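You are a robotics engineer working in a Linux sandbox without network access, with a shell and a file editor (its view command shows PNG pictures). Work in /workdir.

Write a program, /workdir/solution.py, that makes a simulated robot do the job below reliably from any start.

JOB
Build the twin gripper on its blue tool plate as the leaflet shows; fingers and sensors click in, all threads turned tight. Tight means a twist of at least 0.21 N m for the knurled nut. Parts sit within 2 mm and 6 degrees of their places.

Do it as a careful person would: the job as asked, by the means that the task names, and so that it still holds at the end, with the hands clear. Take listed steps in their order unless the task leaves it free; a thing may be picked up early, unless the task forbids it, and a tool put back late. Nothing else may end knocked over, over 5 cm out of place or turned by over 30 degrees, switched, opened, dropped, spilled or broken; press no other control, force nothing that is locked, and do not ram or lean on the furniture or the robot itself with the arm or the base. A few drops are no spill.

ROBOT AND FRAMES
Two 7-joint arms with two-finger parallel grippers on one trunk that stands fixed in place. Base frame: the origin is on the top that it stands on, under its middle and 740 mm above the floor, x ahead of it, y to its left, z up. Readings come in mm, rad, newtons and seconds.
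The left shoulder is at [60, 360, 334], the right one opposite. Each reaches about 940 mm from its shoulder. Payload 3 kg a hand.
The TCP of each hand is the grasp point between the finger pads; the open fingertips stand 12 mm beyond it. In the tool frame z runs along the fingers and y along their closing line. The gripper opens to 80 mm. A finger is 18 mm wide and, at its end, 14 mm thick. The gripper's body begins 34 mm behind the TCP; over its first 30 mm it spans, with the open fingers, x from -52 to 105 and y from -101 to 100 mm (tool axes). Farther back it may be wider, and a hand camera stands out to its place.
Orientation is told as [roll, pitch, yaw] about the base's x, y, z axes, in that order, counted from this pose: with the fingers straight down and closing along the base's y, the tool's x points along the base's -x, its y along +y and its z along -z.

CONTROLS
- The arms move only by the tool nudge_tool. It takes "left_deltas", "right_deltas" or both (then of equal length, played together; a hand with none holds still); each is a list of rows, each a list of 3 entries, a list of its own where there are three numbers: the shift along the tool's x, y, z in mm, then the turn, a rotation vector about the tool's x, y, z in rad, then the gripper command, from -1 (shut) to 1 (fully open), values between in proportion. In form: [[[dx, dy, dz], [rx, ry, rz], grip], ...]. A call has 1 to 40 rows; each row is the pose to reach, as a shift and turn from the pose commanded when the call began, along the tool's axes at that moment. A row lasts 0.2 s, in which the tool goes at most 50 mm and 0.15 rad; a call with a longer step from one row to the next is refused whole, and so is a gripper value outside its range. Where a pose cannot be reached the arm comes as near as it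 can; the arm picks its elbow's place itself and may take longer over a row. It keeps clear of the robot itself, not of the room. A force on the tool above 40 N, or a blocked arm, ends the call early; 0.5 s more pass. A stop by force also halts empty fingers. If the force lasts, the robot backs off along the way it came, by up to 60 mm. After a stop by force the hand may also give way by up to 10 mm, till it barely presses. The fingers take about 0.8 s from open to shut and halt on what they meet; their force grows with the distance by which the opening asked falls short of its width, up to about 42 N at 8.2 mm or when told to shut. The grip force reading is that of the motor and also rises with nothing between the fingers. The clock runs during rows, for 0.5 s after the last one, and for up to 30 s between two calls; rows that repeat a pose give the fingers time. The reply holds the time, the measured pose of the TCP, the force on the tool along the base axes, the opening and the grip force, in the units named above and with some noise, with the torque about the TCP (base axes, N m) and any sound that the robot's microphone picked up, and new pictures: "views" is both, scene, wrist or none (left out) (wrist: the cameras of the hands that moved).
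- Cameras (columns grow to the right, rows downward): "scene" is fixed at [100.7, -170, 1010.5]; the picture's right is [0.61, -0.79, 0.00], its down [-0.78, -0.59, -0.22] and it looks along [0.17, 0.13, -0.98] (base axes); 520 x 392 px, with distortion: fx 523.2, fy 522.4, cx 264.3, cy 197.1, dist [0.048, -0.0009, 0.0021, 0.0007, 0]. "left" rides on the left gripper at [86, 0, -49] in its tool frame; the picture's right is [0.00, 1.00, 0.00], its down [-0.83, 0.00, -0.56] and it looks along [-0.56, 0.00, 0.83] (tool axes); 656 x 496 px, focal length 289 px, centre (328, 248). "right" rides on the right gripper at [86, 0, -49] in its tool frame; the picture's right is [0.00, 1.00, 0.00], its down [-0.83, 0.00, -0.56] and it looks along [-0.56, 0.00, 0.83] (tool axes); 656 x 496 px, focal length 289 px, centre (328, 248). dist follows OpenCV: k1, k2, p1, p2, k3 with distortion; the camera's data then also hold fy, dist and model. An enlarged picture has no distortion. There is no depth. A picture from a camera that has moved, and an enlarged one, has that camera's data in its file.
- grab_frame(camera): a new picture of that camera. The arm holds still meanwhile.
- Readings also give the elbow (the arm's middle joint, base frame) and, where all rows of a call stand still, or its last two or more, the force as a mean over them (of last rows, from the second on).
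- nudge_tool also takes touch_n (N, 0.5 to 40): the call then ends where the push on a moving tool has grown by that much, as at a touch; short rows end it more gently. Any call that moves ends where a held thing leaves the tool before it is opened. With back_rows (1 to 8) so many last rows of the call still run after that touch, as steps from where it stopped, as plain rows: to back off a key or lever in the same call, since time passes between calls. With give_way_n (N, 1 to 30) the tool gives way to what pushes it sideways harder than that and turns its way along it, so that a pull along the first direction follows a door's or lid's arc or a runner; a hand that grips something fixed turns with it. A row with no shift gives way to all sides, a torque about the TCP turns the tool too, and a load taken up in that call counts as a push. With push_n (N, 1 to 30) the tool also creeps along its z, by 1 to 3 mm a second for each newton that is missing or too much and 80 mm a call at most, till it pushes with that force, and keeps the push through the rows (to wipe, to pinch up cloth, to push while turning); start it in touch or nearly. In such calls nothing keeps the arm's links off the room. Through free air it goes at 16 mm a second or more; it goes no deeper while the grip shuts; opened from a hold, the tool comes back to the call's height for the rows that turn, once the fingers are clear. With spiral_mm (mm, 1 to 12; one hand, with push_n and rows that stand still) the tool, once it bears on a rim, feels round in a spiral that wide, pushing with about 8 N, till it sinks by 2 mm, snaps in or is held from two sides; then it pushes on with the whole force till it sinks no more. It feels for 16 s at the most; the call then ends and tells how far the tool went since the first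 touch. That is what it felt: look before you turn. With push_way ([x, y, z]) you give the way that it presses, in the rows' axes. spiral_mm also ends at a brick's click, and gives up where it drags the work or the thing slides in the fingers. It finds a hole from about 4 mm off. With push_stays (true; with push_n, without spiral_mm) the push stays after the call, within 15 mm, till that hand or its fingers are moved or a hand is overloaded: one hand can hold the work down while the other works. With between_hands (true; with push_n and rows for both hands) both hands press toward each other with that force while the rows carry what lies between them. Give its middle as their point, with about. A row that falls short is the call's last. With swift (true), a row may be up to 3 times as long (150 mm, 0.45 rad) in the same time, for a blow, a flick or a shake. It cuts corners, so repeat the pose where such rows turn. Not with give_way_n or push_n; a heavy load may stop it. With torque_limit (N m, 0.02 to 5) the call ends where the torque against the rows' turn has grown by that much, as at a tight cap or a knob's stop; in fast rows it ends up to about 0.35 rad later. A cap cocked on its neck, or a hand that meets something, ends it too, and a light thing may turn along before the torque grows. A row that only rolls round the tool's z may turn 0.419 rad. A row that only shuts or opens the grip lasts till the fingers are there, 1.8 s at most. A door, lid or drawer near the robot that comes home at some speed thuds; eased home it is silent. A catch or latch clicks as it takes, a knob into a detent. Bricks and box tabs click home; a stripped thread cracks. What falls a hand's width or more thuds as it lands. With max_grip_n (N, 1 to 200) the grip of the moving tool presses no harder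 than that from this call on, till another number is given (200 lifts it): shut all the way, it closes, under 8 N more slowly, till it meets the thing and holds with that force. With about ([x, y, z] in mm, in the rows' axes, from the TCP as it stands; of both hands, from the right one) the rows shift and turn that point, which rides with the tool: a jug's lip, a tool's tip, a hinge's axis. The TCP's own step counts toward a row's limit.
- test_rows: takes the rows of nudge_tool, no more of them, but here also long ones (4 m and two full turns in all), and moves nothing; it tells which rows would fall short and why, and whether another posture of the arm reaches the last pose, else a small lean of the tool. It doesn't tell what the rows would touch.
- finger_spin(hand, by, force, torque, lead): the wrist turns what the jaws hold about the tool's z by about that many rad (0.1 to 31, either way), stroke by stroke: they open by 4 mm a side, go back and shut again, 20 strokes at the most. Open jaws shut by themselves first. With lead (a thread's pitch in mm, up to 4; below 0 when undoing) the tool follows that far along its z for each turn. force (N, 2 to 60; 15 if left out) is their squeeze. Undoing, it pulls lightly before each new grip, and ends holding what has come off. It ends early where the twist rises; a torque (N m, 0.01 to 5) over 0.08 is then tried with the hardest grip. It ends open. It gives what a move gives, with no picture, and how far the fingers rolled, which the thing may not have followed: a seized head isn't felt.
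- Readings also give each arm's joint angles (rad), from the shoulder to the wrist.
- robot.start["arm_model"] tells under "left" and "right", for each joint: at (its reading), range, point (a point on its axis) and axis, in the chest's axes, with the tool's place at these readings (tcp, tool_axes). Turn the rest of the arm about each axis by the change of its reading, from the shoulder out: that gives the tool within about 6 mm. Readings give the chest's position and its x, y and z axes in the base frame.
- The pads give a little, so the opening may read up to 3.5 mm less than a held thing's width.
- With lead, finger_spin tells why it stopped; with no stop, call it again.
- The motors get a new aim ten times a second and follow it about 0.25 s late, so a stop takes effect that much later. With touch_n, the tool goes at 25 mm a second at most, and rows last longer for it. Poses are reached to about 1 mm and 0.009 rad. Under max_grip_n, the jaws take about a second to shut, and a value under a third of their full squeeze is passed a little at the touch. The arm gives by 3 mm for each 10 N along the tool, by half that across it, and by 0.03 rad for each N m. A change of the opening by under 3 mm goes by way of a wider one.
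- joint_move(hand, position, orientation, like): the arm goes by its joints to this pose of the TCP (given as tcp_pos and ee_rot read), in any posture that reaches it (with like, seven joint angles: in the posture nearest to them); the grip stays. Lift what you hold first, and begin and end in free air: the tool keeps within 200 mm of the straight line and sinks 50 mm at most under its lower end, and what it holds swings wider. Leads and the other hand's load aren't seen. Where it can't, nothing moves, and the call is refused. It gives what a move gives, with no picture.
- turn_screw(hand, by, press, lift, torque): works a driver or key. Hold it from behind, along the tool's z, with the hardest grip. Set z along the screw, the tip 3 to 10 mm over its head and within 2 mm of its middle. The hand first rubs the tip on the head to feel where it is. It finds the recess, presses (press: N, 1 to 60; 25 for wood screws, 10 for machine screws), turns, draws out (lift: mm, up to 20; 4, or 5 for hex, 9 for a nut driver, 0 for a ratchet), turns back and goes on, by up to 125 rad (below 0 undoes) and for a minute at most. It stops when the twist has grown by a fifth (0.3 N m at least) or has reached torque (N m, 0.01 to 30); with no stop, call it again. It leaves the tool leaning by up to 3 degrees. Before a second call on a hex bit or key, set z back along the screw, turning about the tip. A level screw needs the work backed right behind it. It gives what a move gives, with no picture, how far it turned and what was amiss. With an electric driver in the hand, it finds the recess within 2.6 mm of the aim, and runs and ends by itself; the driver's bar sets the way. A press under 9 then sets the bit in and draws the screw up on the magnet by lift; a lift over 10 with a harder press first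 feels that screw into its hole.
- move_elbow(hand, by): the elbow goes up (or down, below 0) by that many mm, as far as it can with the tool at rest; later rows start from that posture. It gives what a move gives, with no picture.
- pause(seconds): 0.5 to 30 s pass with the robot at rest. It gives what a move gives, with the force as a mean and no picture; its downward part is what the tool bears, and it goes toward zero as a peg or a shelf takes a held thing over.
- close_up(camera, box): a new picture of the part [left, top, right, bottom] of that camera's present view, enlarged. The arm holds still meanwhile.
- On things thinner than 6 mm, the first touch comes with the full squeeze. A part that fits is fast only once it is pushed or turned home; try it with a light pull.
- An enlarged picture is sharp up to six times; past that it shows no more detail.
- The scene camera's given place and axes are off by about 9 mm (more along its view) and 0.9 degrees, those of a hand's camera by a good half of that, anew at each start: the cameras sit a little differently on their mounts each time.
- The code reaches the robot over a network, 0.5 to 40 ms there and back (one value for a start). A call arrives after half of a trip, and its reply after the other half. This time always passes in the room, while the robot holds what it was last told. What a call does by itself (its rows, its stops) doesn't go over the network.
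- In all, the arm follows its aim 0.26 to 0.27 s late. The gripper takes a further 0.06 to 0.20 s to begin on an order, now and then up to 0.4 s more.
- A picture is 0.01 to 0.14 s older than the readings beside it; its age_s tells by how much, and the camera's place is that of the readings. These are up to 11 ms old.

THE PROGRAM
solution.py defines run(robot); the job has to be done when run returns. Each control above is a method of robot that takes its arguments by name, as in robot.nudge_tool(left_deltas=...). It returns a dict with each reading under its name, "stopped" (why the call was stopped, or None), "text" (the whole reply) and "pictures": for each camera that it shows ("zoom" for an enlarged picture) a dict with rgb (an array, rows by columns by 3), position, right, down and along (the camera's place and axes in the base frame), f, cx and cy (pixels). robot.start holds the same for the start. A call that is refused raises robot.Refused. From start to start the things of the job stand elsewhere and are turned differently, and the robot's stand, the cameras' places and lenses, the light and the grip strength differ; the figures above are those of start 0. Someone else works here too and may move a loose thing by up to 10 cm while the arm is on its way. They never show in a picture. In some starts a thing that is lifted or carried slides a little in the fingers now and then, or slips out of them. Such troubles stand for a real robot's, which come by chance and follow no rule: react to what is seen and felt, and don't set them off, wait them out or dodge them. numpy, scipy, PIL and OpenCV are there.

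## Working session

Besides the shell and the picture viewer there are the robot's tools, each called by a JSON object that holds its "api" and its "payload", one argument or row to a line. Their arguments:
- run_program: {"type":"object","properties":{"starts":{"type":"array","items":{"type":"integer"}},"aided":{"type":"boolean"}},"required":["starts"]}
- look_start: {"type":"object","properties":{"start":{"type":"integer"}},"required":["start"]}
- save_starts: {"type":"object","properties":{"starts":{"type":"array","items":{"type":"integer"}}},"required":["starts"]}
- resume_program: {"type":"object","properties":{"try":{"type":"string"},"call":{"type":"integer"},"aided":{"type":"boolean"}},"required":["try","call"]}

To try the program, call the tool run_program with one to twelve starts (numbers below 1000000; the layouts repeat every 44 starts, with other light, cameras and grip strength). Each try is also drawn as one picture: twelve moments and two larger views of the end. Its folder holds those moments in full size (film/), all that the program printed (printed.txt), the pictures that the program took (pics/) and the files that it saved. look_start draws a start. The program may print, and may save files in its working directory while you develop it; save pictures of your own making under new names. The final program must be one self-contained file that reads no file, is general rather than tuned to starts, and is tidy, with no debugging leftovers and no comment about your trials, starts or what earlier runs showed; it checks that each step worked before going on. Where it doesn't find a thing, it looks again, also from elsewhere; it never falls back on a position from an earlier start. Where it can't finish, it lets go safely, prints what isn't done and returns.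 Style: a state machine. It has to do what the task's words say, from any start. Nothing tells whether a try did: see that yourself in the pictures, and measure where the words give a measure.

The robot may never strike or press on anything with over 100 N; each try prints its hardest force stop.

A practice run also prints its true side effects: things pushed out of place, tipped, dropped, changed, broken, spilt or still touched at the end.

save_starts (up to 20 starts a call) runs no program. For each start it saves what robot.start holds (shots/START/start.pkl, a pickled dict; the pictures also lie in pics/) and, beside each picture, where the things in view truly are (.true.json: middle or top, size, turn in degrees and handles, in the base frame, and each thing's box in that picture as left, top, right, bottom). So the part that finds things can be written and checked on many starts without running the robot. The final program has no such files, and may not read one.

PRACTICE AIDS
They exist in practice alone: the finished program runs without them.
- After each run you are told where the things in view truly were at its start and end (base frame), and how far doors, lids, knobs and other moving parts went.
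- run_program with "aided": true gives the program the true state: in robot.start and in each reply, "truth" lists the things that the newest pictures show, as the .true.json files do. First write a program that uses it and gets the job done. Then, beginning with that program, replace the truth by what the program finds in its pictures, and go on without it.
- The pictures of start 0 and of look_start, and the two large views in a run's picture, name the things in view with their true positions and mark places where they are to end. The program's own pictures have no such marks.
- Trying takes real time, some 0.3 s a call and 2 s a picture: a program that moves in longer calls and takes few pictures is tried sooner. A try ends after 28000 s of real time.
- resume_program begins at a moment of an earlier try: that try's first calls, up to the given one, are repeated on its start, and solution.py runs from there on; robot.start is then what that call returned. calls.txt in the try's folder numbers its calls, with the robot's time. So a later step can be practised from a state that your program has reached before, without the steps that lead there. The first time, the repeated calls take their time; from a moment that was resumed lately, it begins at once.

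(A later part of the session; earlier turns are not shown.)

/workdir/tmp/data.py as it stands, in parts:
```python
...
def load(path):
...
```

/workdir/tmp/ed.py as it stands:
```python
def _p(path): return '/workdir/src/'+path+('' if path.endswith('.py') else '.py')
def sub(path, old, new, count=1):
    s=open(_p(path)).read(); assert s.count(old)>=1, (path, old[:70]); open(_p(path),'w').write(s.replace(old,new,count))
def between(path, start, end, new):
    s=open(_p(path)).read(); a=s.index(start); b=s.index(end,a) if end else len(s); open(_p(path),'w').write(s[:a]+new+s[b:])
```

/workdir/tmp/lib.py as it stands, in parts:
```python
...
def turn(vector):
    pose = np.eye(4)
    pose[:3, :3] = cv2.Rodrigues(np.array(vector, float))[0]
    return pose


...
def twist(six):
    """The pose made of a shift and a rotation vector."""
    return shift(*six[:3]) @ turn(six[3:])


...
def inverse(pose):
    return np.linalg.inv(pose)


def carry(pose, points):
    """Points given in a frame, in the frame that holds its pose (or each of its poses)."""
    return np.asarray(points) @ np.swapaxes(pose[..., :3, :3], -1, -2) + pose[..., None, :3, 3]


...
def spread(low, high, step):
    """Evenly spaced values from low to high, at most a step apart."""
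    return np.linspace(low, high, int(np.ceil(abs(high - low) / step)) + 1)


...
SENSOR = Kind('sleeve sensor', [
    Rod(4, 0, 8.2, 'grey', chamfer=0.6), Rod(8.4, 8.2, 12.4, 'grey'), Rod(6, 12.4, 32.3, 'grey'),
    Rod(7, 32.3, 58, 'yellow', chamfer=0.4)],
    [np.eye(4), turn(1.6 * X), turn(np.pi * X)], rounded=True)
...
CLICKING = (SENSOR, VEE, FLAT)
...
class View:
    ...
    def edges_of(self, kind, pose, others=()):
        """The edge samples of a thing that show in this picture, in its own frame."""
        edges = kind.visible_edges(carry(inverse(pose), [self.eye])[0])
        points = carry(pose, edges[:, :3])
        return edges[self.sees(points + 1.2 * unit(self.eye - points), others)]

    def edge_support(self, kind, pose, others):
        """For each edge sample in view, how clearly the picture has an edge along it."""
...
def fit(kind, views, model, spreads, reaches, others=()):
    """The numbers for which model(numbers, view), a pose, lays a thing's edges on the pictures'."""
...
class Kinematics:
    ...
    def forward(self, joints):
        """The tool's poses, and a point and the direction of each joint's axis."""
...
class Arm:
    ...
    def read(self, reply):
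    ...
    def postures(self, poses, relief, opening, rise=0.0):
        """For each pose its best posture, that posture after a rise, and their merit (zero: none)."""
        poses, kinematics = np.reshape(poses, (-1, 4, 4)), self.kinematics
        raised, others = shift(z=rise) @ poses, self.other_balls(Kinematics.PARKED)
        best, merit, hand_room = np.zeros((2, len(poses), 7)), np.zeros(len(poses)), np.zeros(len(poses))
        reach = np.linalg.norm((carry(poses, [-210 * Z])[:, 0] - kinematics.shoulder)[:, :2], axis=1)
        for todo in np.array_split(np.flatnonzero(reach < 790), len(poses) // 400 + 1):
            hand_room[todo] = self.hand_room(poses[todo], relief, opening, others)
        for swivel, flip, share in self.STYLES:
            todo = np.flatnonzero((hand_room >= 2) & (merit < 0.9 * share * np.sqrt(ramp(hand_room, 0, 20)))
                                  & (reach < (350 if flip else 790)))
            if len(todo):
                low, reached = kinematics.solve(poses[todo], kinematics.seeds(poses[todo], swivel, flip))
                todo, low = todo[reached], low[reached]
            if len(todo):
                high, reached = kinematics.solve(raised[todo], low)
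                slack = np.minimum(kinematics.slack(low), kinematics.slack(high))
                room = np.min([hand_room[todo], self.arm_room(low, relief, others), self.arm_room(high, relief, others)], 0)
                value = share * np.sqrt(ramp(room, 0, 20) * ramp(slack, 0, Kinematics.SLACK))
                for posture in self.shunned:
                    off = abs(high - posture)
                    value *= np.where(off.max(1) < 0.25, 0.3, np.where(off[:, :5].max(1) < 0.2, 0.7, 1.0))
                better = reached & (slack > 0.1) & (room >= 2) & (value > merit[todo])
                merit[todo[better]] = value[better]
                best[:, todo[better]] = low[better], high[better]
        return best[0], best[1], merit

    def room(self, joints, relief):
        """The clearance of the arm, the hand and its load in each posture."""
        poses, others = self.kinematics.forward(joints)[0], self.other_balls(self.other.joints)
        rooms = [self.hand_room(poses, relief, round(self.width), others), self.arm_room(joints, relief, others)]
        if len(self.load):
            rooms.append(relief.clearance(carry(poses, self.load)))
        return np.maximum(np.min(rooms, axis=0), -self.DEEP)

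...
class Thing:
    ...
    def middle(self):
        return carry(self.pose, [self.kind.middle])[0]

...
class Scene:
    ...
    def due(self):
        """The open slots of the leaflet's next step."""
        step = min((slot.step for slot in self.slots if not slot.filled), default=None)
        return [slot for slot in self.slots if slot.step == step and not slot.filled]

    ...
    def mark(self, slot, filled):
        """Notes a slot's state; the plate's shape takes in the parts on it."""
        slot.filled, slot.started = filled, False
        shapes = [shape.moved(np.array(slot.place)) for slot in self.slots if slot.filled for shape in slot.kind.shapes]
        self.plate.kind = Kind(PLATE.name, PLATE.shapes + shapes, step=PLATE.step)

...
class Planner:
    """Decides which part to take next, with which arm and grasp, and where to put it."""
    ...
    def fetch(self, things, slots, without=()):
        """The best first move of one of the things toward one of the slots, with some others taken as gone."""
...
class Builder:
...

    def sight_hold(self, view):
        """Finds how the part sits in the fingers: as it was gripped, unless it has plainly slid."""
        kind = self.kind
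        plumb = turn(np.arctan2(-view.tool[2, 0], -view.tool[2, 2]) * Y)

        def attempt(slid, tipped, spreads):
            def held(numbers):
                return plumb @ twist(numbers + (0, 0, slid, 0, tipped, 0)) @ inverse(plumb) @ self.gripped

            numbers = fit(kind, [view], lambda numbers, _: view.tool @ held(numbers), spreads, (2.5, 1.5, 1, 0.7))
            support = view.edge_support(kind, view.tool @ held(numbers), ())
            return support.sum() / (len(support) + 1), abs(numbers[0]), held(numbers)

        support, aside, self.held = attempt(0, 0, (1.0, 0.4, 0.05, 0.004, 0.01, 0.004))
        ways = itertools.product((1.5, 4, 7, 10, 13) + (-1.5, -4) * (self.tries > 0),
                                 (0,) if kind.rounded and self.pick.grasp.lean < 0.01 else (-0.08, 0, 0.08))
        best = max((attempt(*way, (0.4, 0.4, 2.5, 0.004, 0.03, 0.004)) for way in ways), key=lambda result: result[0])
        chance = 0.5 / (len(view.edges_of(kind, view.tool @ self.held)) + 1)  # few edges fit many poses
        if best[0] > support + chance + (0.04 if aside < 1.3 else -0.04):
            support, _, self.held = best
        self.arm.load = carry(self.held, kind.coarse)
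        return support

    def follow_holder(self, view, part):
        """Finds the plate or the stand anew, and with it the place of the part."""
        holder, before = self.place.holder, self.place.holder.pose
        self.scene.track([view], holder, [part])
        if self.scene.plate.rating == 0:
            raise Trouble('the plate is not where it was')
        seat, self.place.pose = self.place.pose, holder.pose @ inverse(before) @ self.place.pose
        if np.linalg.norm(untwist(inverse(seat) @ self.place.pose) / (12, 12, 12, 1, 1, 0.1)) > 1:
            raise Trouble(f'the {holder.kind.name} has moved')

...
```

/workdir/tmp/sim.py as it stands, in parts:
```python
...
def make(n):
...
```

```bash
cd /workdir/tmp && python - <<'E'
from ed import *
between('i_build',"    def sight_hold(self, view):","    def follow_holder",'''    def sight_hold(self, view):
        """Finds how the part sits in the fingers: as it was gripped, unless it has plainly slid or tipped."""
        kind = self.kind
        plumb = turn(np.arctan2(-view.tool[2, 0], -view.tool[2, 2]) * Y)

        def attempt(slid, tipped, spreads):
            def held(numbers):
                return plumb @ twist(numbers + (0, 0, slid, 0, tipped, 0)) @ inverse(plumb) @ self.gripped

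            numbers = fit(kind, [view], lambda numbers, _: view.tool @ held(numbers), spreads, (2.5, 1.5, 1, 0.7))
            support = view.edge_support(kind, view.tool @ held(numbers), ())
            unlikely = 0.003 * abs(slid) + 0.12 * (tipped != 0)
            return support.sum() / (len(support) + 1) - unlikely, abs(numbers[0]), held(numbers)

        support, aside, self.held = attempt(0, 0, (1.0, 0.4, 0.05, 0.004, 0.01, 0.004))
        tips = (0,) if kind.rounded and self.pick.grasp.lean < 0.01 else (-0.07, 0, 0.07)
        best = max((attempt(slid, tipped, (0.4, 0.4, 2.5, 0.004, 0.01 + abs(tipped) / 7, 0.004))
                    for slid in spread(-4.5, 25.5, 3) for tipped in tips), key=lambda result: result[0])
        chance = 0.5 / (len(view.edges_of(kind, view.tool @ self.held)) + 1)  # few edges fit many poses
        if best[0] > support + chance + (0.05 if aside < 1.3 else -0.04):
            support, _, self.held = best
        self.arm.load = carry(self.held, kind.coarse)
        return support

''')
import pickle
L=pickle.load(open('/workdir/runs/035_start389/log.pkl','rb'))
t=L[274][2]['text']; i=t.index('left hand out'); print(t[i:i+300])
E
cat ../src/d_space.py; cat sim.py | head -40
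```

```text
left hand out of reach, approached as far as the arm can: row 2 (row 2: the arm would meet the robot's body; short by 8.0 mm and 0.0 rad)
right_tcp_pos: [431.9, -736.8, 260.2]
right_ee_rot: [-0.077, 0.012, -0.122]
right_force: [0.0, -0.1, -0.1]
right_moment: [0.03, 0.0, 0.01]
right_grip_width: 20.5



# ---------------------------------------------------------------- the robot's shape and its room

HAND = [Box((-21, -104, -111), (21, 104, -35)),     # palm
        Box((-53, -18, -82), (-21, 18, -45)),       # connector
        Box((78, -14, -82), (112, 14, -49)),        # camera
        Box((21, -10, -100), (85, 10, -68)),        # its bracket
        Box((-44, -44, -160), (44, 90, -108))]      # flange
FINGERTIP = 12.5   # how far the fingers reach beyond the TCP
BALL = np.array([[0, 0, -1]] + [[np.cos(a) * r, np.sin(a) * r, z]
                                for r, z in ((1, 0), (0.7, -0.7)) for a in circle(8)])


@functools.lru_cache(maxsize=64)
def finger_boxes(opening):
    layers = ((9, 0, 15, -5, FINGERTIP), (10, 7, 21, -12, -5), (10, 9, 26.5, -36, -12))
    return [Box((-half, side * (opening / 2 + inner), top), (half, side * (opening / 2 + outer), tip))
            for side in (-1, 1) for half, inner, outer, top, tip in layers]


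def shell(boxes, step):
    """Points on the boxes, but for their faces toward the wrist."""
    skin = np.vstack([box.skin(step) for box in boxes])
    return np.unique(skin[skin[:, 5] > -1, :3], axis=0)


HAND_POINTS = shell(HAND, 14)


@functools.lru_cache(maxsize=64)
def hand_points(opening):
    return np.vstack([shell(finger_boxes(opening), 9), HAND_POINTS])


class Relief:
    """The height of whatever stands at each place of the table."""
    CELL = 2.0
    CORNER = np.array([-340.0, -1100.0])
    SIZE = (600, 1100)
    MARGINS = (2, 4, 8, 14, 24)
    NOTHING, WALL = -100.0, 2000.0

    def __init__(self, heights=None):
        self.heights = np.full(self.SIZE, self.NOTHING, np.float32) if heights is None else heights.copy()
        self.widened = {}

    @classmethod
    def cells(cls, points):
        return tuple(np.clip((points[..., axis] - corner) / cls.CELL + 0.5, 0, size - 1).astype(int)
                     for axis, (corner, size) in enumerate(zip(cls.CORNER, cls.SIZE)))

    @classmethod
    @functools.cache
    def places(cls):
        return np.indices(cls.SIZE) * cls.CELL + cls.CORNER[:, None, None]

    @classmethod
    def of_room(cls, edge=-450.0, wall=700.0):
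        """The arms' feet, the camera mast, the walls, and the shelf that stands beyond the table's right edge."""
        relief = cls()
        x, y = cls.places()
        relief.heights[from_feet(x, y) < 99] = 225
        relief.heights[np.hypot(x, y) < 54] = 42
        relief.heights[(abs(y) < 30) & (x > -30) & (x < 73)] = 102
        relief.heights[np.hypot(np.maximum(x + 5, 0), y) < 38] = cls.WALL
        relief.heights[(x > wall) | (x < -300) | (y > 980) | (y < edge - 530)] = cls.WALL
        relief.heights[x < np.where(y < edge - 40, np.minimum(edge - 40 - y, 50), -np.inf)] = cls.WALL
        return relief

    def add(self, points):
        np.maximum.at(self.heights, self.cells(points), points[:, 2])
        self.widened = {}
        return self

    def widen(self, margin):
        """The heights with everything made wider by the margin."""
        if margin not in self.widened:
            reach = int(np.ceil(margin / self.CELL))
            disc = np.hypot(*(np.indices((2 * reach + 1,) * 2) - reach)) <= reach + 0.3
            self.widened[margin] = cv2.dilate(self.heights, disc.astype(np.uint8))
        return self.widened[margin]

    def surface(self):
        """Points on the tops and the sides of what stands on the table."""
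        tops = np.dstack([*self.places(), self.heights])
        low = (self.heights > 0) & (self.heights < 230)
        rims = tops[low & (cv2.erode(self.heights, np.ones((3, 3), np.uint8)) < self.heights - 5)]
        return np.vstack([tops[low]] + [rims[rims[:, 2] > drop] - drop * Z for drop in range(3, 100, 3)])

    def clearance(self, points, margins=MARGINS):
        """The room that each set of points has; zero or less where it touches something."""
        cells, heights = np.ravel_multi_index(self.cells(points), self.SIZE), points[..., 2].astype(np.float32)
        return np.max([np.minimum((heights - self.widen(margin).take(cells)).min(-1), margin)
                       for margin in margins], axis=0)


class Kinematics:
    """Joint angles to poses and back, for many poses at once."""
    PARKED = np.array([0.7, 0.22, -1.5, 2.25, 0.2, 0.85, -0.8])  # the shoulder's narrow side faces the other arm's work
    RADII = np.array([72, 64, 62, 58, 58, 64, 64, 64, 60, 60, 60, 56, 44, 56, 56, 56, 48.0])
    TRUNK, WRIST = slice(0, 5), slice(13, None)  # which of these balls belong to the arm's foot and to its end
    SLACK = 0.45  # a distance from the joints' ends that is wide enough

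    def __init__(self, start, side):
        model = start['arm_model'][side]
        chest = shift(*start['chest position'])
        chest[:3, :3] = np.array(start['chest axes']).T
        tool = shift(*model['tcp'])
        tool[:3, :3] = np.array(model['tool_axes']).T
        self.tool = chest @ tool
        self.zero = np.array(model['at'])
        self.low, self.high = np.array(model['range']).T
        points, axes = carry(chest, model['point']), unit(np.array(model['axis']) @ chest[:3, :3].T)
        self.shoulder, self.upward = points[0], np.sign(axes[0, 2])
        self.lines = np.stack([np.c_[points, np.ones(7)], np.c_[axes, np.zeros(7)]], -1)
        self.screws = np.zeros((7, 4, 4))  # how each joint moves what it carries, for each rad
        self.screws[:, :3] = np.swapaxes(cross(axes[:, None], np.stack([np.vstack([X, Y, Z, -p]) for p in points])), 1, 2)
        self.inner_side = -np.sign(self.forward(0 * self.zero[None])[2][0, 5, 1] * self.shoulder[1])

    def forward(self, joints):
        """The tool's poses, and a point and the direction of each joint's axis."""
        angles, screws = (joints - self.zero).T[..., None, None], self.screws[:, None]
        frames = np.eye(4) + np.sin(angles) * screws + (1 - np.cos(angles)) * (screws @ screws)
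        for i in range(1, 7):
            frames[i] = frames[i - 1] @ frames[i]
        points, axes = (frames[..., :3, :] @ self.lines[:, None]).transpose(3, 1, 0, 2)
        return frames[-1] @ self.tool, points, axes

    def solve(self, poses, seeds):
        """Joint angles near the seeds but away from the joints' ends, and whether they reach the poses."""
        joints = np.array(seeds, float)
        miss = np.ones(len(joints))
        for turn_number in range(22):
            todo = np.flatnonzero((miss > 3e-4) & ((miss < 0.15) | (turn_number < 10)))
            if not len(todo):
                break
            tool, points, axes = self.forward(joints[todo])
            rest = poses[todo, :3, :3] @ np.swapaxes(tool[:, :3, :3], 1, 2)
            axis = rest[:, [2, 0, 1], [1, 2, 0]] - rest[:, [1, 2, 0], [2, 0, 1]]
            angle = np.arctan2(np.linalg.norm(axis, axis=1), np.trace(rest, axis1=1, axis2=2) - 1)
            error = np.hstack([(poses[todo, :3, 3] - tool[:, :3, 3]) / 300, unit(axis) * angle[:, None]])
            miss[todo] = np.linalg.norm(error, axis=1)
            slopes = np.concatenate([cross(axes, tool[:, None, :3, 3] - points) / 300, axes], 2)
            ease = np.clip(joints[todo], self.low + self.SLACK, self.high - self.SLACK) - joints[todo]
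            ease *= 0.5 * (turn_number < 10)
            error -= (ease[:, None] @ slopes)[:, 0]
            normal = np.swapaxes(slopes, 1, 2) @ slopes + 1e-3 * np.eye(6)
            step = ease + (slopes @ np.linalg.solve(normal, error[..., None]))[..., 0]
            step /= np.maximum(1, abs(step).max(1, keepdims=True) / 0.5)
            joints[todo] = np.clip(joints[todo] + step, self.low + 0.03, self.high - 0.03)
        return joints, miss < 2e-3

    def seeds(self, poses, swivel, flip):
        """Rough joint angles for the poses, with the third and the fifth joint as given."""
        wrist = poses[:, :3, 3] - 210 * poses[:, :3, 2] - self.shoulder
        bearing = np.arctan2(wrist[:, 1], wrist[:, 0])
        seeds = np.tile([0, 0.3, swivel, 2.8, flip, 0.1, 0] if flip else [0, 0.2, swivel, 2.2, 0, 0.75, 0], (len(poses), 1))
        seeds[:, 0] = self.upward * bearing - swivel
        tool, _, axes = self.forward(seeds)
        rest = np.swapaxes(tool[:, :3, :3], 1, 2) @ poses[:, :3, :3]
        roll = np.arctan2(rest[:, 1, 0] - rest[:, 0, 1], rest[:, 0, 0] + rest[:, 1, 1])
        middle = (self.low[6] + self.high[6]) / 2
        seeds[:, 6] = (roll * (axes[:, 6] * tool[:, :3, 2]).sum(1) - middle + np.pi) % (2 * np.pi) - np.pi + middle
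        return seeds

    def slack(self, joints):
        """How far each posture is from a joint's end and from a stretched elbow."""
        ends = np.minimum(joints - self.low, self.high - joints)
        ends[:, 3] = np.minimum(2 * ends[:, 3], joints[:, 3] - 0.7)
        return ends.min(1)

    def balls(self, joints):
        """The middles of balls that cover the arm, from its foot to its flange."""
        tool, points, axes = self.forward(joints)
        shoulder, top, elbow, wrist, flange = (points[:, i] for i in (1, 2, 3, 4, 6))
        back = axes[:, 4] * np.sign(((elbow - wrist) * axes[:, 4]).sum(1, keepdims=True))
        return np.stack(
            [shoulder - drop * Z for drop in (310, 220, 130)]
            + [shoulder + side * 72 * axes[:, 1] for side in SIDES]
            + [shoulder + share * (top - shoulder) for share in (0.25, 0.55, 0.85)]
            + [elbow + side * 52 * axes[:, 3] for side in SIDES]
            + [wrist + length * back + self.inner_side * offset * axes[:, 5]
               for length, offset in ((300, 0), (205, 25), (105, 80), (0, 75), (0, 0))]
            + [flange - length * tool[:, :3, 2] for length in (130, 55)], 1)


def gap_to_balls(points, radii, balls, ball_radii):
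    """The least gap between each set of points (or balls) and its set of balls."""
    square = ((points ** 2).sum(-1)[..., None] + (balls ** 2).sum(-1)[..., None, :]
              - 2 * points @ np.swapaxes(balls, -1, -2))
    return (np.sqrt(np.maximum(square, 0)) - np.reshape(radii, (-1, 1)) - ball_radii).min((-1, -2))
# planner-only simulation on saved scenes: N (tmp/scenes/N.pkl) or a path
from data import *
ALL={k.name:k for k in PARTS+(PLATE,FINGER_STAND,SENSOR_STAND)}
def make(n):
    d=pickle.load(open(n if '/' in n else f'/workdir/tmp/scenes/{n}.pkl','rb'))
    f=Fake(); f.start=d['start']; arms=[Arm(f,x) for x in('left','right')]; arms[0].other,arms[1].other=arms[1],arms[0]
    S=Scene(); S.fixtures=Relief(np.maximum(d["heights"],np.where(np.hypot(Relief.places()[0]-60,abs(Relief.places()[1])-360)<99,225,-100)).astype(np.float32)); S.open_mat=d['open_mat']; T=[Thing(ALL[k],p) for k,p in d['things']]
    S.plate=T[0]; S.loose=[t for t in T if t.kind in PARTS]; S.stands=[t for t in T[1:] if t.kind not in PARTS]
    for sl,(f,s) in zip(S.slots,d.get('slots',())):
        if f: S.mark(sl,True)
        sl.started=s
    return [a for a in arms if a.side in d.get('arms',('left','right'))],S
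if __name__=='__main__':
  for n in sys.argv[1:]:
    arms,S=make(n); P=Planner(S,arms); out=[]; t0=time.time(); slow=0; RT=0
    for a in arms: a.joints=Kinematics.PARKED.copy()
    while S.due() and len(out)<20:
        t1=time.time(); pick,place=P.next_move(S.due()); slow=max(slow,time.time()-t1)
        if not pick:
            sl=S.due()[0]; th=min([t for t in S.loose if t.kind is sl.kind],key=lambda t:len(P.picks(t,S.relief(t),grasps(t.kind))))
            out.append(f'STUCK({sl},picks {len(P.picks(th,S.relief(th),grasps(th.kind)))} at {th.middle.round()})'); S.loose.remove(th); S.mark(sl,True); continue
        legs=''; t2=time.time()
        def go(a,q):
            global legs
            if abs(a.joints-q).max()>0.01:
                r=a.route(q,S.cover(),[]); legs+=str(len(r)) if r else '!'
                if not r: pickle.dump((a.side,a.joints,q,a.other.joints,a.width,a.load,S.cover().heights,n),open(f'/workdir/tmp/fail_{int(time.time()*10)%100000}.pkl','wb'))
                a.joints=q
        a=pick.arm; a.width=pick.opening; go(a.other,Kinematics.PARKED); go(a,pick.hover); a.width=pick.grasp.width; a.load=carry(inverse(pick.grasp.pose),pick.thing.kind.coarse); go(a,place.hover); a.load=NO_POINTS; RT+=time.time()-t2
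        if place.slot and place.slot.filled:
            g=place.pose@shift(*-np.array(place.slot.place)); S.dragged=S.dragged@inverse(S.plate.pose)@g; out.append(f'DRAG{(g-S.plate.pose)[:2,3].round()}'); S.plate.pose=g; continue
        S.loose.remove(pick.thing); tilt=np.degrees(np.arccos(-np.clip((pick.pose@pick.grasp.pose)[2,2],-1,1)))
        out.append(f"{pick.arm.side[0]}{pick.thing.kind.name.split()[-1 if 'finger' not in pick.thing.kind.name else 0][:3]}{'' if place.slot else '>stand' if place.holder else '>set'}{f'L{np.degrees(pick.grasp.lean):.0f}' if pick.grasp.lean>.01 else ''}:{pick.merit*100:.0f}/{place.merit*100:.0f}"+(f's{np.degrees(place.stroke):.0f}' if place.stroke else '')+'|'+legs)
        if len(sys.argv)<3: print(out[-1],round(time.time()-t1,1),flush=True)
        if place.slot: S.mark(place.slot,True)
        else: S.loose.append(Thing(pick.thing.kind,place.pose))
    print(n,f'{time.time()-t0:.0f}s/{slow:.0f}s/{RT:.0f}s',' '.join(out),flush=True)
```

```bash
cd /workdir/tmp && python - <<'E'
from ed import *
sub('e_arm',"""                for posture in self.shunned:
                    off = abs(high - posture)
                    value *= np.where(off.max(1) < 0.25, 0.3, np.where(off[:, :5].max(1) < 0.2, 0.7, 1.0))
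""","""                value *= self.liking(high, raised[todo])
""")
sub('e_arm',"""    def room(self, joints, relief):
""","""    def liking(self, joints, poses):
        \"\"\"One for each posture, but less where it is like one that led to trouble: wholly, in the hand, or in the arm.\"\"\"
        liking = np.ones(len(joints))
        for posture in self.shunned:
            off = abs(joints - posture)
            hand_off = abs(poses - self.kinematics.forward(posture[None])[0]) / (0.2, 0.2, 0.2, 20)
            liking *= np.select([off.max(1) < 0.25, hand_off.max((1, 2)) < 1, off[:, :5].max(1) < 0.2], [0.3, 0.4, 0.7], 1.0)
        return liking

    def room(self, joints, relief):
""")
E
cat > t102.py <<'E'
from sim import *
import pickle
arms,S=make('/workdir/runs/035_start389/scene.pkl'); P=Planner(S,arms)
th=min((t for t in S.loose if t.kind is SENSOR),key=lambda t:t.middle[0]); S.loose=[t for t in S.loose if t.kind in CLICKING]
for sl in S.slots[:6]: S.mark(sl,True)
for k in range(3):
    m,p,q=P.fetch([th],S.due()); print(round(m,2),p.arm.side,np.degrees(p.grasp.lean).round(),p.merit,p.hover,q.slot); p.arm.shunned.append(p.hover)
E
python t102.py; cd ..; f=runs/035_start364/log.txt; sed -n 590,640p $f | grep -v '^==' | cut -c1-150 | sed 's/; the commanded.*//'; sed -n 393,411p $f | grep -v '^==' | cut -c1-150 | sed 's/; the commanded.*//'
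```

```text
0.2 left 0.0 0.315404944912957 [ 1.43  0.44  0.    2.05 -0.    0.65 -0.93] the sleeve sensor on the left
0.18 left 0.0 0.28227472824458627 [ 0.87  0.51  0.56  2.04 -0.42  0.7  -0.39] the sleeve sensor on the left
0.14 left 0.0 0.2196173403891508 [ 1.43  0.44  0.    2.05 -0.    0.65 -0.41] the sleeve sensor on the left
   mv#602  part-place [ 0.  -2.9 17.4] F [-1.8 -1.8 21. ] w15.0 sq28 
   mv#603 touch17.2 part-place [-0.1 -1.9 11.2] F [ 0.2 -0.1  0.7] w15.1 sq28 row 7 (left): touch was asked
   mv#605  part-place [ 0.  -0.7 15.8] F [ 0.3 -0.7 -0.2] w15.1 sq28 
      hold [-0.1  0.2 14.1 -0.  -6.4  0. ] s=0.54 true-est [ 0.5  2.5 -3.4] tilt 6
      stand d [-0.3 -0. ] -0.0 r=0.90
   mv#607  part-place [-0.1 -1.  11. ] F [0.9 0.3 0.1] w15.1 sq29 
   mv#608 touch17.2 part-place [-0.4 -1.7  3. ] F [-0.6 -0.5  1.9] w15.1 sq28 row 19 (left): touch was asked
   mv#610  part-place [-0.4 -1.6  3. ] F [ 0.3 -0.4 -0.2] w23.2 sq0 
   mv#611  tool [  0.8  -0.5 -71.3  -0.1   6.3  -0.1] F [-0.7 -0.3 -0.7] w23.2 sq0 
      stand d [0.1 0.2] 0.0 r=0.92
      seated flat finger dz -1.07 r=0.86 true [7.0, 60.0] yaw -90.0 off 0
   PLAN left flat finger at [ 273. -267.   34.] up1.0 lean 0 w16 open 29 m0.72 q[ 1.   0.6  0.3  1.8 -0.2  0.8 -3.3] -> the flat finger on the left m0
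      hold [ 0.1 -0.3  0.4  0.  -1.8 -0. ] s=0.76 true-est [0.9 1.1 0.4] tilt 0
      plate d [-0.3 -0.2] -0.1 r=0.86
   mv#624  part-place [-1.5 -0.2 17.3] F [-0.8  0.5 -0.1] w15.7 sq28 
      hold [ 0.  -0.3  0.3 -0.  -2.4  0. ] s=0.80 true-est [0.9 0.8 0. ] tilt 2
      plate d [0.3 0.1] 0.1 r=0.88
   mv#626  part-place [ 1.3 -0.8 11.5] F [0.4 0.7 1. ] w15.7 sq28 
   mv#627 touch17.4 part-place [ 0.9  0.5 -0. ] F [-0.4  0.3  1. ] w15.7 sq28 row 21 (left): touch was asked
   mv#629  part-place [-0.3  0.5 -0.1] F [-0.4  0.1  0.5] w22.7 sq0 
   mv#630  tool [ -0.9   1.5 -55.3   0.4   2.9  -0.1] F [-0.9 -0.3  0. ] w22.7 sq0 
      plate d [ 0.4 -0.6] 0.2 r=0.87
      seated flat finger dz 0.34 r=0.89 true [61.0, 114.0] yaw 112.0 off 1
      seated knurled nut dz -0.11 r=0.88 true [20.0, 36.0] yaw 154.0 off 0
      seated knurled nut dz -0.27 r=0.84 true [20.0, 36.0] yaw 68.0 off 1
      seated sleeve sensor dz 0.36 r=0.84 true [4.0, 62.0] yaw 151.0 off 0
      seated sleeve sensor dz 0.02 r=0.87 true [4.0, 62.0] yaw -153.0 off 0
      seated vee finger dz 0.32 r=0.81 true [62.0, 115.0] yaw 111.0 off 0
      seated vee finger dz -0.31 r=0.82 true [61.0, 114.0] yaw 111.0 off 1
      seated flat finger dz -0.96 r=0.87 true [61.0, 114.0] yaw 112.0 off 0
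      seated flat finger dz 0.10 r=0.87 true [61.0, 114.0] yaw 111.0 off 0
   PLAN left vee finger at [ 335. -159.   26.] up1.0 lean 0 w16 open 29 m0.82 q[ 1.1  0.4  0.   2.1 -0.   0.6  0.1] -> the vee finger on the right m0.
      hold [-0.1 -0.2 -0.2  0.  -4.  -0. ] s=0.81 true-est [ 0.6 -0.4  0.1] tilt 0
      plate d [0.3 0.2] 0.0 r=0.86
   mv#442  part-place [ 0.2 -0.6 16.9] F [-0.5  0.4 -0.3] w15.7 sq28 
      hold [-0.8 -0.  -0.1 -0.1 -0.3  0. ] s=0.71 true-est [ 0.3 -0.1  0.3] tilt 4
      plate d [-0.2 -0.4] 0.1 r=0.88
   mv#444  part-place [-0.6 -0.2 12.3] F [ 0.2  0.1 -0.1] w15.7 sq28 
   mv#445 touch17.5 part-place [0.  0.4 0.3] F [-1.   1.1  0.9] w15.7 sq28 row 21 (left): touch was asked
   mv#447  part-place [0.  0.4 0.3] F [-0.1 -0.4  0.1] w22.5 sq0 
   mv#448  tool [ -0.9   0.8 -55.7   0.2   0.3   0.1] F [-0.6 -0.4 -0.1] w22.5 sq0 
      plate d [0.2 0.2] 0.1 r=0.87
      seated vee finger dz 0.39 r=0.83 true [61.0, 114.0] yaw 111.0 off 1
```

```bash
cd /workdir/tmp && python - <<'E'
import pickle,numpy as np
L=pickle.load(open('/workdir/runs/035_start364/log.pkl','rb'))
last=None
for i,(n,kw,r,tag) in enumerate(L):
    if i<300 or not isinstance(r,dict): continue
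    if 'heard' in r['text']: print(i,tag,[l for l in r['text'].split('\n') if l.startswith('heard')])
    T=[t for t in r.get('truth') or [] if t['name']=='vee finger' and t['centre'][2]>70 and abs(t['centre'][0]-332)<30 and t['centre'][1]<-50]
    if T and (T[0]['foot_top_z'],T[0]['tilt'])!=last: last=T[0]['foot_top_z'],T[0]['tilt']; print(i,n,tag,T[0])
E
cd ..; grep -h 'seated.*finger' runs/03[3-5]_start*/log.txt | grep -o 'true \[6[0-9].0, 11[0-9].0\]' | sort | uniq -c; sed -n 355,373p runs/035_start364/log.txt | grep -v '^==' | sed 's/; the commanded pose//' | cut -c1-180
```

```text
359 insert ['heard: snap']
380 insert ['heard: snap']
398 joint_move deliver {'name': 'vee finger', 'centre': [333.0, -92.0, 163.0], 'size': [16.0, 16.0, 53.0], 'yaw': 111.0, 'tilt': 1, 'foot_top_z': [136.0, 189.0]}
400 nudge_tool insert {'name': 'vee finger', 'centre': [331.0, -89.0, 105.0], 'size': [16.0, 16.0, 53.0], 'yaw': 112.0, 'tilt': 1, 'foot_top_z': [78.0, 131.0]}
402 nudge_tool insert {'name': 'vee finger', 'centre': [331.0, -90.0, 100.0], 'size': [16.0, 16.0, 53.0], 'yaw': 112.0, 'tilt': 3, 'foot_top_z': [73.0, 127.0]}
403 insert ['heard: snap']
403 nudge_tool insert {'name': 'vee finger', 'centre': [331.0, -89.0, 88.0], 'size': [16.0, 16.0, 53.0], 'yaw': 111.0, 'tilt': 0, 'foot_top_z': [61.0, 114.0]}
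423 insert ['heard: snap']
438 nudge_tool grip {'name': 'vee finger', 'centre': [335.0, -156.0, 102.0], 'size': [16.0, 16.0, 53.0], 'yaw': -57.0, 'tilt': 0, 'foot_top_z': [75.0, 128.0]}
439 joint_move deliver {'name': 'vee finger', 'centre': [331.0, -89.0, 88.0], 'size': [16.0, 16.0, 53.0], 'yaw': 112.0, 'tilt': 0, 'foot_top_z': [61.0, 114.0]}
445 insert ['heard: snap']
486 deliver ['heard: pop']
486 joint_move deliver {'name': 'vee finger', 'centre': [331.0, -89.0, 89.0], 'size': [16.0, 16.0, 53.0], 'yaw': 112.0, 'tilt': 0, 'foot_top_z': [62.0, 115.0]}
627 insert ['heard: snap']
    272 true [61.0, 114.0]
      3 true [62.0, 115.0]
   PLAN left vee finger at [ 392. -204.   26.] up1.0 lean 0 w16 open 29 m0.88 q[ 1.   0.6  0.   1.8 -0.   0.7 -3.2] -> the vee finger on the left m0.91 stroke 0 cpu 1
      hold [-0.6 -0.2  0.   0.  -0.4  0. ] s=0.74 true-est [0.2 1.  0.3] tilt 1
      plate d [0.8 1.5] 0.1 r=0.87
   mv#400  part-place [-0.2 -0.  17.1] F [-0.7 -0.3  0.3] w15.6 sq28 
      hold [-0.  -0.4  0.4  0.  -2.9 -0. ] s=0.69 true-est [0.7 1.2 0.3] tilt 1
      plate d [0. 0.] -0.0 r=0.89
   mv#402  part-place [-0.4 -0.7 12.7] F [0.7 0.4 0.3] w15.6 sq28 
   mv#403 touch17.5 part-place [-0.2  0.  -0.1] F [-0.5  0.  -0.3] w15.6 sq28 row 22 (left): touch was asked heard: snap
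   mv#405  part-place [-1.3  0.4  0.1] F [-0.2 -1.1  0. ] w22.6 sq0 
   mv#406  tool [  1.    1.1 -55.5   0.2   2.8  -0.3] F [-0.1 -0.2  0.2] w22.6 sq0 
      plate d [ 0.4 -0.1] 0.1 r=0.87
      seated vee finger dz -1.08 r=0.86 true [61.0, 114.0] yaw 111.0 off 1
```

```bash
cd /workdir/tmp; cat > t103.py <<'E'
import pickle,numpy as np,glob,collections,sys
C=collections.Counter()
for d in sorted(glob.glob('/workdir/runs/'+sys.argv[1]+'_start*')):
    try: L=pickle.load(open(d+'/log.pkl','rb'))
    except Exception: continue
    for i,(n,kw,r,tag) in enumerate(L):
        if isinstance(r,dict):
            for l in r['text'].split('\n'):
                if l.startswith('heard'):
                    C[l,tag]+=1
                    if 'pop' in l or 'crack' in l: print(d[-12:],i,n,tag,l)
for k,v in sorted(C.items()): print(k,v)
E
time python t103.py '03[1-5]'; python - <<'E'
import pickle,numpy as np
L=pickle.load(open('/workdir/runs/035_start364/log.pkl','rb'))
for i in range(480,489):
    n,kw,r,tag=L[i]
    print(i,n,tag,r.get('left_tcp_pos'),r.get('left_force'),r.get('left_grip_width'),[(t['centre'],t['tilt'],t['foot_top_z']) for t in r.get('truth') or [] if t['name']=='flat finger'],[(t['centre'],t['yaw']) for t in r.get('truth') or [] if t['name']=='tool plate'])
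E
```

```text
031_start187 423 nudge_tool press heard: pop
032_start252 602 nudge_tool insert heard: snap, pop
032_start253 397 nudge_tool insert heard: pop
033_start265 376 nudge_tool insert heard: pop, snap
033_start271 553 nudge_tool insert heard: pop
034_start268 477 nudge_tool insert heard: snap, pop
034_start288 431 nudge_tool grip heard: pop
034_start298 401 nudge_tool insert heard: pop
034_start305 394 nudge_tool insert heard: pop
035_start364 486 joint_move deliver heard: pop
035_start388 493 nudge_tool release heard: pop
035_start388 513 nudge_tool insert heard: pop
('heard: pop', 'deliver') 1
('heard: pop', 'grip') 1
('heard: pop', 'insert') 5
('heard: pop', 'press') 1
('heard: pop', 'release') 1
('heard: pop, snap', 'insert') 1
('heard: snap', 'insert') 293
('heard: snap', 'press') 1
('heard: snap, pop', 'insert') 2
('heard: thud', 'deliver') 18
('heard: thud', 'release') 1
('heard: thud, thud', 'recover') 1
480 nudge_tool grip [316.5, -262.0, 95.5] [0.4, 0.6, -0.1] 29.5 [([285.0, 31.0, 88.0], 0, [61.0, 114.0]), ([317.0, -267.0, 34.0], 0, [7.0, 60.0])] [([320.0, -25.0, 14.0], 111.0)]
481 nudge_tool grip [316.2, -263.6, 43.7] [-0.2, 0.5, -0.3] 29.5 [([285.0, 31.0, 88.0], 0, [61.0, 114.0]), ([317.0, -267.0, 34.0], 0, [7.0, 60.0])] [([320.0, -25.0, 14.0], 111.0)]
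482 nudge_tool grip [316.9, -263.4, 43.6] [2.2, -0.9, 1.0] 15.7 [([285.0, 31.0, 88.0], 0, [61.0, 114.0]), ([317.0, -267.0, 34.0], 0, [7.0, 60.0])] [([320.0, -25.0, 14.0], 111.0)]
483 nudge_tool grip [317.3, -262.4, 54.4] [-0.3, 0.1, -0.1] 15.7 [([285.0, 31.0, 88.0], 0, [61.0, 114.0]), ([317.0, -266.0, 45.0], 0, [18.0, 71.0])] [([320.0, -25.0, 14.0], 111.0)]
484 nudge_tool grip [317.8, -261.7, 120.6] [-0.1, -0.2, -0.6] 14.9 [([285.0, 31.0, 88.0], 0, [61.0, 114.0]), ([319.0, -263.0, 85.0], 4, [58.0, 112.0])] [([320.0, -25.0, 14.0], 111.0)]
485 joint_move deliver [250.6, -224.4, 180.2] [0.6, -0.6, -0.1] 14.9 [([285.0, 31.0, 88.0], 0, [61.0, 114.0]), ([252.0, -225.0, 145.0], 2, [118.0, 171.0])] [([320.0, -25.0, 14.0], 111.0)]
486 joint_move deliver [323.9, -70.3, 174.3] [-0.2, 0.3, -0.3] 14.9 [([285.0, 31.0, 88.0], 0, [61.0, 114.0]), ([323.0, -70.0, 138.0], 4, [111.0, 166.0])] [([320.0, -25.0, 14.0], 111.0)]
487 grab_frame insert None None None [([285.0, 31.0, 88.0], 0, [61.0, 114.0]), ([323.0, -70.0, 138.0], 4, [111.0, 166.0])] [([320.0, -25.0, 14.0], 111.0)]
488 nudge_tool insert [324.7, -72.0, 131.6] [0.4, 0.0, 9.2] 14.9 [([285.0, 31.0, 88.0], 0, [61.0, 114.0]), ([324.0, -71.0, 96.0], 2, [69.0, 123.0])] [([320.0, -25.0, 14.0], 111.0)]
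real	0m6.253s
user	0m1.748s
sys	0m1.369s
```

```bash
cd /workdir/tmp && cat > t104.py <<'E'
import pickle,numpy as np,glob,collections,sys,re
for d in sorted(glob.glob('/workdir/runs/'+sys.argv[1]+'_start*')):
    try: L=pickle.load(open(d+'/log.pkl','rb'))
    except Exception: continue
    def heard(r): return ' '.join(l[7:] for l in r['text'].split('\n') if l.startswith('heard')) if isinstance(r,dict) else ''
    def parts(r): return ' '.join(f"{t['name'][:3]}{tuple(int(x) for x in t['centre'])}t{t['tilt']}y{t['yaw']:.0f}" for t in r.get('truth') or [] if t['name'].split()[-1] in('finger',) and t['centre'][2]>70 or t['name']=='sleeve sensor' and t['centre'][2]!=29 and (t['centre'][2]!=33 or t['tilt']))
    T=open(d+'/log.txt').read().split('\n')
    for i,(n,kw,r,tag) in enumerate(L):
        if 'pop' in heard(r):
            k=max(j for j,l in enumerate(T) if l.startswith('==') and int(l.split()[3])<=i); plan=[l for l in T[:k] if 'PLAN' in l][-1]
            print('###',d[-12:],re.sub(r'q\[.*?\]','',plan)[8:125])
            print('   later:',[(j,heard(L[j][2])) for j in range(i+1,len(L)) if heard(L[j][2])])
            for j in (i-1,i,i+1):
                l=[x for x in T if x.startswith(f'   mv#{j} ')]
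                print('  ',j,L[j][0][:5],L[j][3],heard(L[j][2]),'|',parts(L[j][2]),'|',l[0][10:85] if l else '')
E
python t104.py '03[1-5]' | cut -c1-290
```

```text
### 031_start187 left sleeve sensor at [ 143. -100.   29.] up1.0 lean 30 w14 open 27 m0.73  -> the sleeve sensor on the left m0.63 str
   later: [(429, 'snap'), (484, 'snap'), (507, 'snap'), (524, 'snap'), (608, 'snap'), (665, 'snap')]
   422 nudge press  | sle(385, -58, 20)t92y146 |  tool [ 25.5   0.1 -35.    0.2   0.2  -0.1] F [ 0.3  0.2 -0.7] w0.3 sq34 
   423 nudge press pop | sle(385, -58, 20)t92y146 | touch26 tool [ 16.2  -0.7 -19.6   0.2   0.2  -0.1] F [-1.   0.   2.3] w0.3 
   424 nudge press  | sle(385, -58, 20)t92y146 |  tool [ 31.1  -0.5 -43.3   0.2   0.1  -0.1] F [ 0.  -0.4  0.4] w0.3 sq33 
### 032_start252 left flat finger at [ 457. -248.   26.] up1.0 lean 30 w16 open 29 m0.47  -> the flat finger on the left m0.32 stroke 
   later: [(649, 'snap')]
   601 nudge insert  | vee(297, -163, 88)t0y171 fla(169, -142, 88)t0y171 fla(271, -160, 99)t0y170 |  part-place [-0.5 -0.7 11.5] F [-0.4  0.4 -0.4] w15.5 sq25 
   602 nudge insert snap, pop | vee(297, -163, 88)t0y170 fla(169, -142, 88)t0y171 fla(272, -159, 88)t0y170 | touch15.7 part-place [0.7 0.4 0.1] F [-0.2  0.6  1.9] w15.5 sq25 row 20 (le
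   603 nudge release  | vee(297, -163, 88)t0y169 fla(169, -142, 88)t0y171 fla(272, -159, 88)t0y170 |  part-place [ 0.7  0.5 -0. ] F [-0.7 -0.2 -0.6] w22.9 sq0 
### 032_start253 right vee finger at [ 347. -406.   26.] up1.0 lean 30 w16 open 29 m0.64  -> the vee finger on the left m0.32 stroke 0
   later: [(398, 'snap'), (494, 'snap')]
   396 grab_ insert  | fla(267, -85, 88)t0y155 vee(384, -143, 104)t0y154 fla(361, -130, 88)t0y154 | 
   397 nudge insert pop | fla(267, -85, 88)t0y155 vee(383, -140, 99)t1y155 fla(360, -130, 88)t1y156 |  part-place [ 0.5  1.2 11.5] F [ 0.4 -0.7  0.6] w15.1 sq36  heard: pop
   398 nudge insert snap | fla(266, -85, 88)t0y155 vee(383, -141, 88)t0y154 fla(360, -130, 88)t1y156 | touch18 part-place [-0.4  0.6  0.3] F [-0.2 -0.8  0.4] w15.1 sq36 row 20 (r
### 033_start265 left flat finger at [ 295. -403.   26.] up1.0 lean 30 w16 open 29 m0.50  -> the flat finger on the right m0.32 stroke
   later: [(457, 'snap')]
   375 nudge insert  | vee(193, -95, 88)t0y-148 fla(170, -109, 100)t1y-148 fla(260, -52, 88)t0y-148 |  part-place [-0.6 -1.1 12.9] F [-0.3  0.5  0. ] w15.1 sq40 
   376 nudge insert pop, snap | vee(193, -94, 88)t2y-149 fla(171, -108, 88)t0y-148 fla(260, -52, 88)t0y-148 | touch18 part-place [-0.1 -0.9  0.6] F [ 0.   1.8 13.6] w15.1 sq40  heard: p
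   377 nudge release  | vee(193, -94, 88)t2y-149 fla(171, -108, 88)t0y-148 fla(260, -52, 88)t0y-148 |  part-place [-0.1 -0.8  0.6] F [-0.1 -1.4  4.6] w15.1 sq40 
### 033_start271 left vee finger at [ 317. -223.   34.] up1.0 lean 30 w16 open 29 m0.47  -> the vee finger on the left m0.18 stroke 0 
   later: [(556, 'snap')]
   552 grab_ insert  | vee(165, 170, 161)t0y-21 fla(286, 125, 88)t0y-21 vee(263, 134, 88)t0y-21 fla(189, 162, 88)t0y-21 | 
   553 nudge insert pop | vee(166, 170, 104)t0y-21 fla(286, 125, 88)t0y-21 vee(263, 134, 88)t0y-21 fla(189, 162, 88)t1y-21 |  part-place [-0.6 -0.9 17.2] F [ 0.2 -0.4 -0.3] w15.5 sq22  heard: pop
   554 grab_ insert  | vee(166, 170, 104)t0y-21 fla(286, 125, 88)t0y-21 vee(263, 134, 88)t0y-21 fla(189, 162, 88)t1y-21 | 
### 034_start268 right flat finger at [ 273. -468.   34.] up1.0 lean 45 w16 open 29 m0.27  -> the flat finger on the right m0.32 strok
   later: []
   476 nudge insert  | vee(291, -257, 88)t0y-114 fla(280, -281, 106)t1y-115 vee(334, -162, 88)t0y-115 fla(324, -185, 88)t0y-114 |  part-place [-0.6 -1.1 18. ] F [ -5.4 -13.5  33.6] w15.2 sq35 
   477 nudge insert snap, pop | vee(291, -257, 88)t0y-114 fla(281, -279, 88)t0y-115 vee(334, -162, 88)t0y-115 fla(324, -184, 88)t0y-114 | touch18 part-place [ 0.6  0.8 -1.3] F [-0.7 -0.3  2.8] w15.4 sq35 row 24 (r
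   478 pause insert  | vee(291, -257, 88)t0y-115 fla(281, -279, 88)t0y-115 vee(334, -162, 88)t0y-115 fla(324, -184, 88)t0y-114 | 
### 034_start288 left vee finger at [314. -90.  88.] up1.0 lean 0 w16 open 29 m0.44  -> the vee finger on the right m0.45 stroke 0 cpu
   later: [(438, 'snap'), (493, 'snap')]
   430 nudge grip  | vee(311, 14, 88)t0y-88 vee(315, -91, 88)t0y-87 fla(315, -116, 88)t0y-87 | 
   431 nudge grip pop | vee(311, 14, 88)t0y-88 vee(314, -91, 98)t0y-87 fla(315, -116, 88)t0y-87 |  part-place [-0.1  0.1 10.1] F [ 0.3 -0.2 -0.2] w15.7 sq30  heard: pop
   432 nudge grip  | vee(311, 14, 88)t0y-88 vee(314, -89, 162)t0y-87 fla(315, -116, 88)t0y-87 | 
### 034_start298 right flat finger at [ 312. -179.   26.] up1.0 lean 30 w16 open 29 m0.49  -> the flat finger on the right m0.32 strok
   later: [(406, 'snap')]
   400 nudge insert  | vee(284, -54, 88)t0y-152 fla(170, -114, 99)t0y-152 vee(192, -103, 88)t0y-151 fla(262, -66, 88)t0y-152 |  part-place [-0.4 -0.1 11.6] F [-0.3 -0.4 -1.3] w15.4 sq44 
   401 nudge insert pop | vee(284, -54, 88)t0y-152 fla(170, -115, 90)t0y-152 vee(192, -102, 88)t1y-150 fla(262, -66, 88)t0y-152 | touch18 part-place [-0.4 -0.   2.5] F [ 0.1  0.3 -0.7] w15.4 sq44 row 16 (r
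   402 pause insert  | vee(284, -54, 88)t0y-152 fla(170, -114, 90)t0y-152 vee(192, -102, 88)t1y-150 fla(262, -66, 88)t0y-152 | 
### 034_start305 right vee finger at [ 460. -418.   26.] up1.0 lean 45 w16 open 29 m0.49  -> the vee finger on the left m0.25 stroke 0
   later: [(395, 'snap')]
   393 grab_ insert  | vee(221, -238, 107)t0y93 fla(219, -211, 88)t0y94 vee(214, -132, 88)t0y94 fla(212, -107, 88)t0y94 | 
   394 nudge insert pop | vee(221, -235, 97)t0y94 fla(219, -209, 89)t4y92 vee(214, -131, 88)t0y94 fla(212, -106, 88)t0y94 |  part-place [0.7 0.6 9.5] F [-0.5  0.5  0.3] w14.9 sq44  heard: pop
   395 nudge insert snap | vee(220, -235, 88)t0y94 fla(218, -208, 89)t5y93 vee(214, -131, 88)t0y94 fla(212, -106, 88)t0y94 | touch18 part-place [-0.1  0.9  0.5] F [-0.5 -0.3  0.3] w14.9 sq44 row 16 (r
### 035_start364 left flat finger at [ 317. -267.   34.] up1.0 lean 0 w16 open 29 m0.74  -> the flat finger on the left m0.45 stroke 0
   later: [(627, 'snap')]
   485 joint deliver  | vee(294, 8, 88)t0y111 fla(285, 31, 88)t0y111 vee(331, -89, 88)t0y112 fla(252, -225, 145)t2y-8 | 
   486 joint deliver pop | vee(294, 8, 88)t0y111 fla(285, 31, 88)t0y111 vee(331, -89, 89)t0y112 fla(323, -70, 138)t4y111 | 
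   487 grab_ insert  | vee(294, 8, 88)t0y111 fla(285, 31, 88)t0y111 vee(331, -89, 89)t0y112 fla(323, -70, 138)t4y111 | 
### 035_start388 right flat finger at [278. 201.   6.] up-0.2 lean 75 w16 open 29 m0.09  -> stand m0.32 stroke 0 cpu 10
   later: [(513, 'pop'), (514, 'snap')]
   492 pause insert  | vee(412, -83, 88)t0y-177 vee(309, -88, 88)t0y-177 fla(387, -84, 88)t0y-178 | 
   493 nudge release pop | vee(412, -83, 88)t0y-177 vee(309, -88, 88)t0y-177 fla(387, -84, 88)t0y-178 |  part-place [0.1 1.7 1.4] F [ 0.5 -1.4  0.6] w22.9 sq0  heard: pop
   494 nudge release  | vee(412, -83, 88)t0y-177 vee(309, -88, 88)t0y-177 fla(387, -84, 88)t0y-178 |  tool [ 55.3   1.  -14.1   0.8  -2.2   1.5] F [-0.3 -0.6  0.5] w22.9 sq0 
### 035_start388 left flat finger at [ 222. -267.   38.] up1.0 lean 30 w16 open 29 m0.53  -> the flat finger on the right m0.32 stroke
   later: [(514, 'snap')]
   512 grab_ insert  | vee(412, -83, 88)t0y-177 fla(284, -89, 106)t1y-179 vee(309, -88, 88)t0y-177 fla(387, -84, 88)t0y-178 | 
   513 nudge insert pop | vee(412, -83, 88)t0y-177 fla(283, -89, 98)t1y-179 vee(308, -88, 88)t0y-176 fla(387, -84, 88)t0y-178 |  part-place [-0.5 -0.3 11. ] F [-0.2 -0.7  0.1] w15.6 sq24  heard: pop
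   514 nudge insert snap | vee(412, -83, 88)t0y-177 fla(284, -89, 88)t0y-179 vee(309, -88, 88)t0y-175 fla(387, -84, 88)t0y-178 | touch15 part-place [ 0.1 -0.5  0.5] F [-0.2  0.1  0.4] w15.6 sq23 row 18 (l
```

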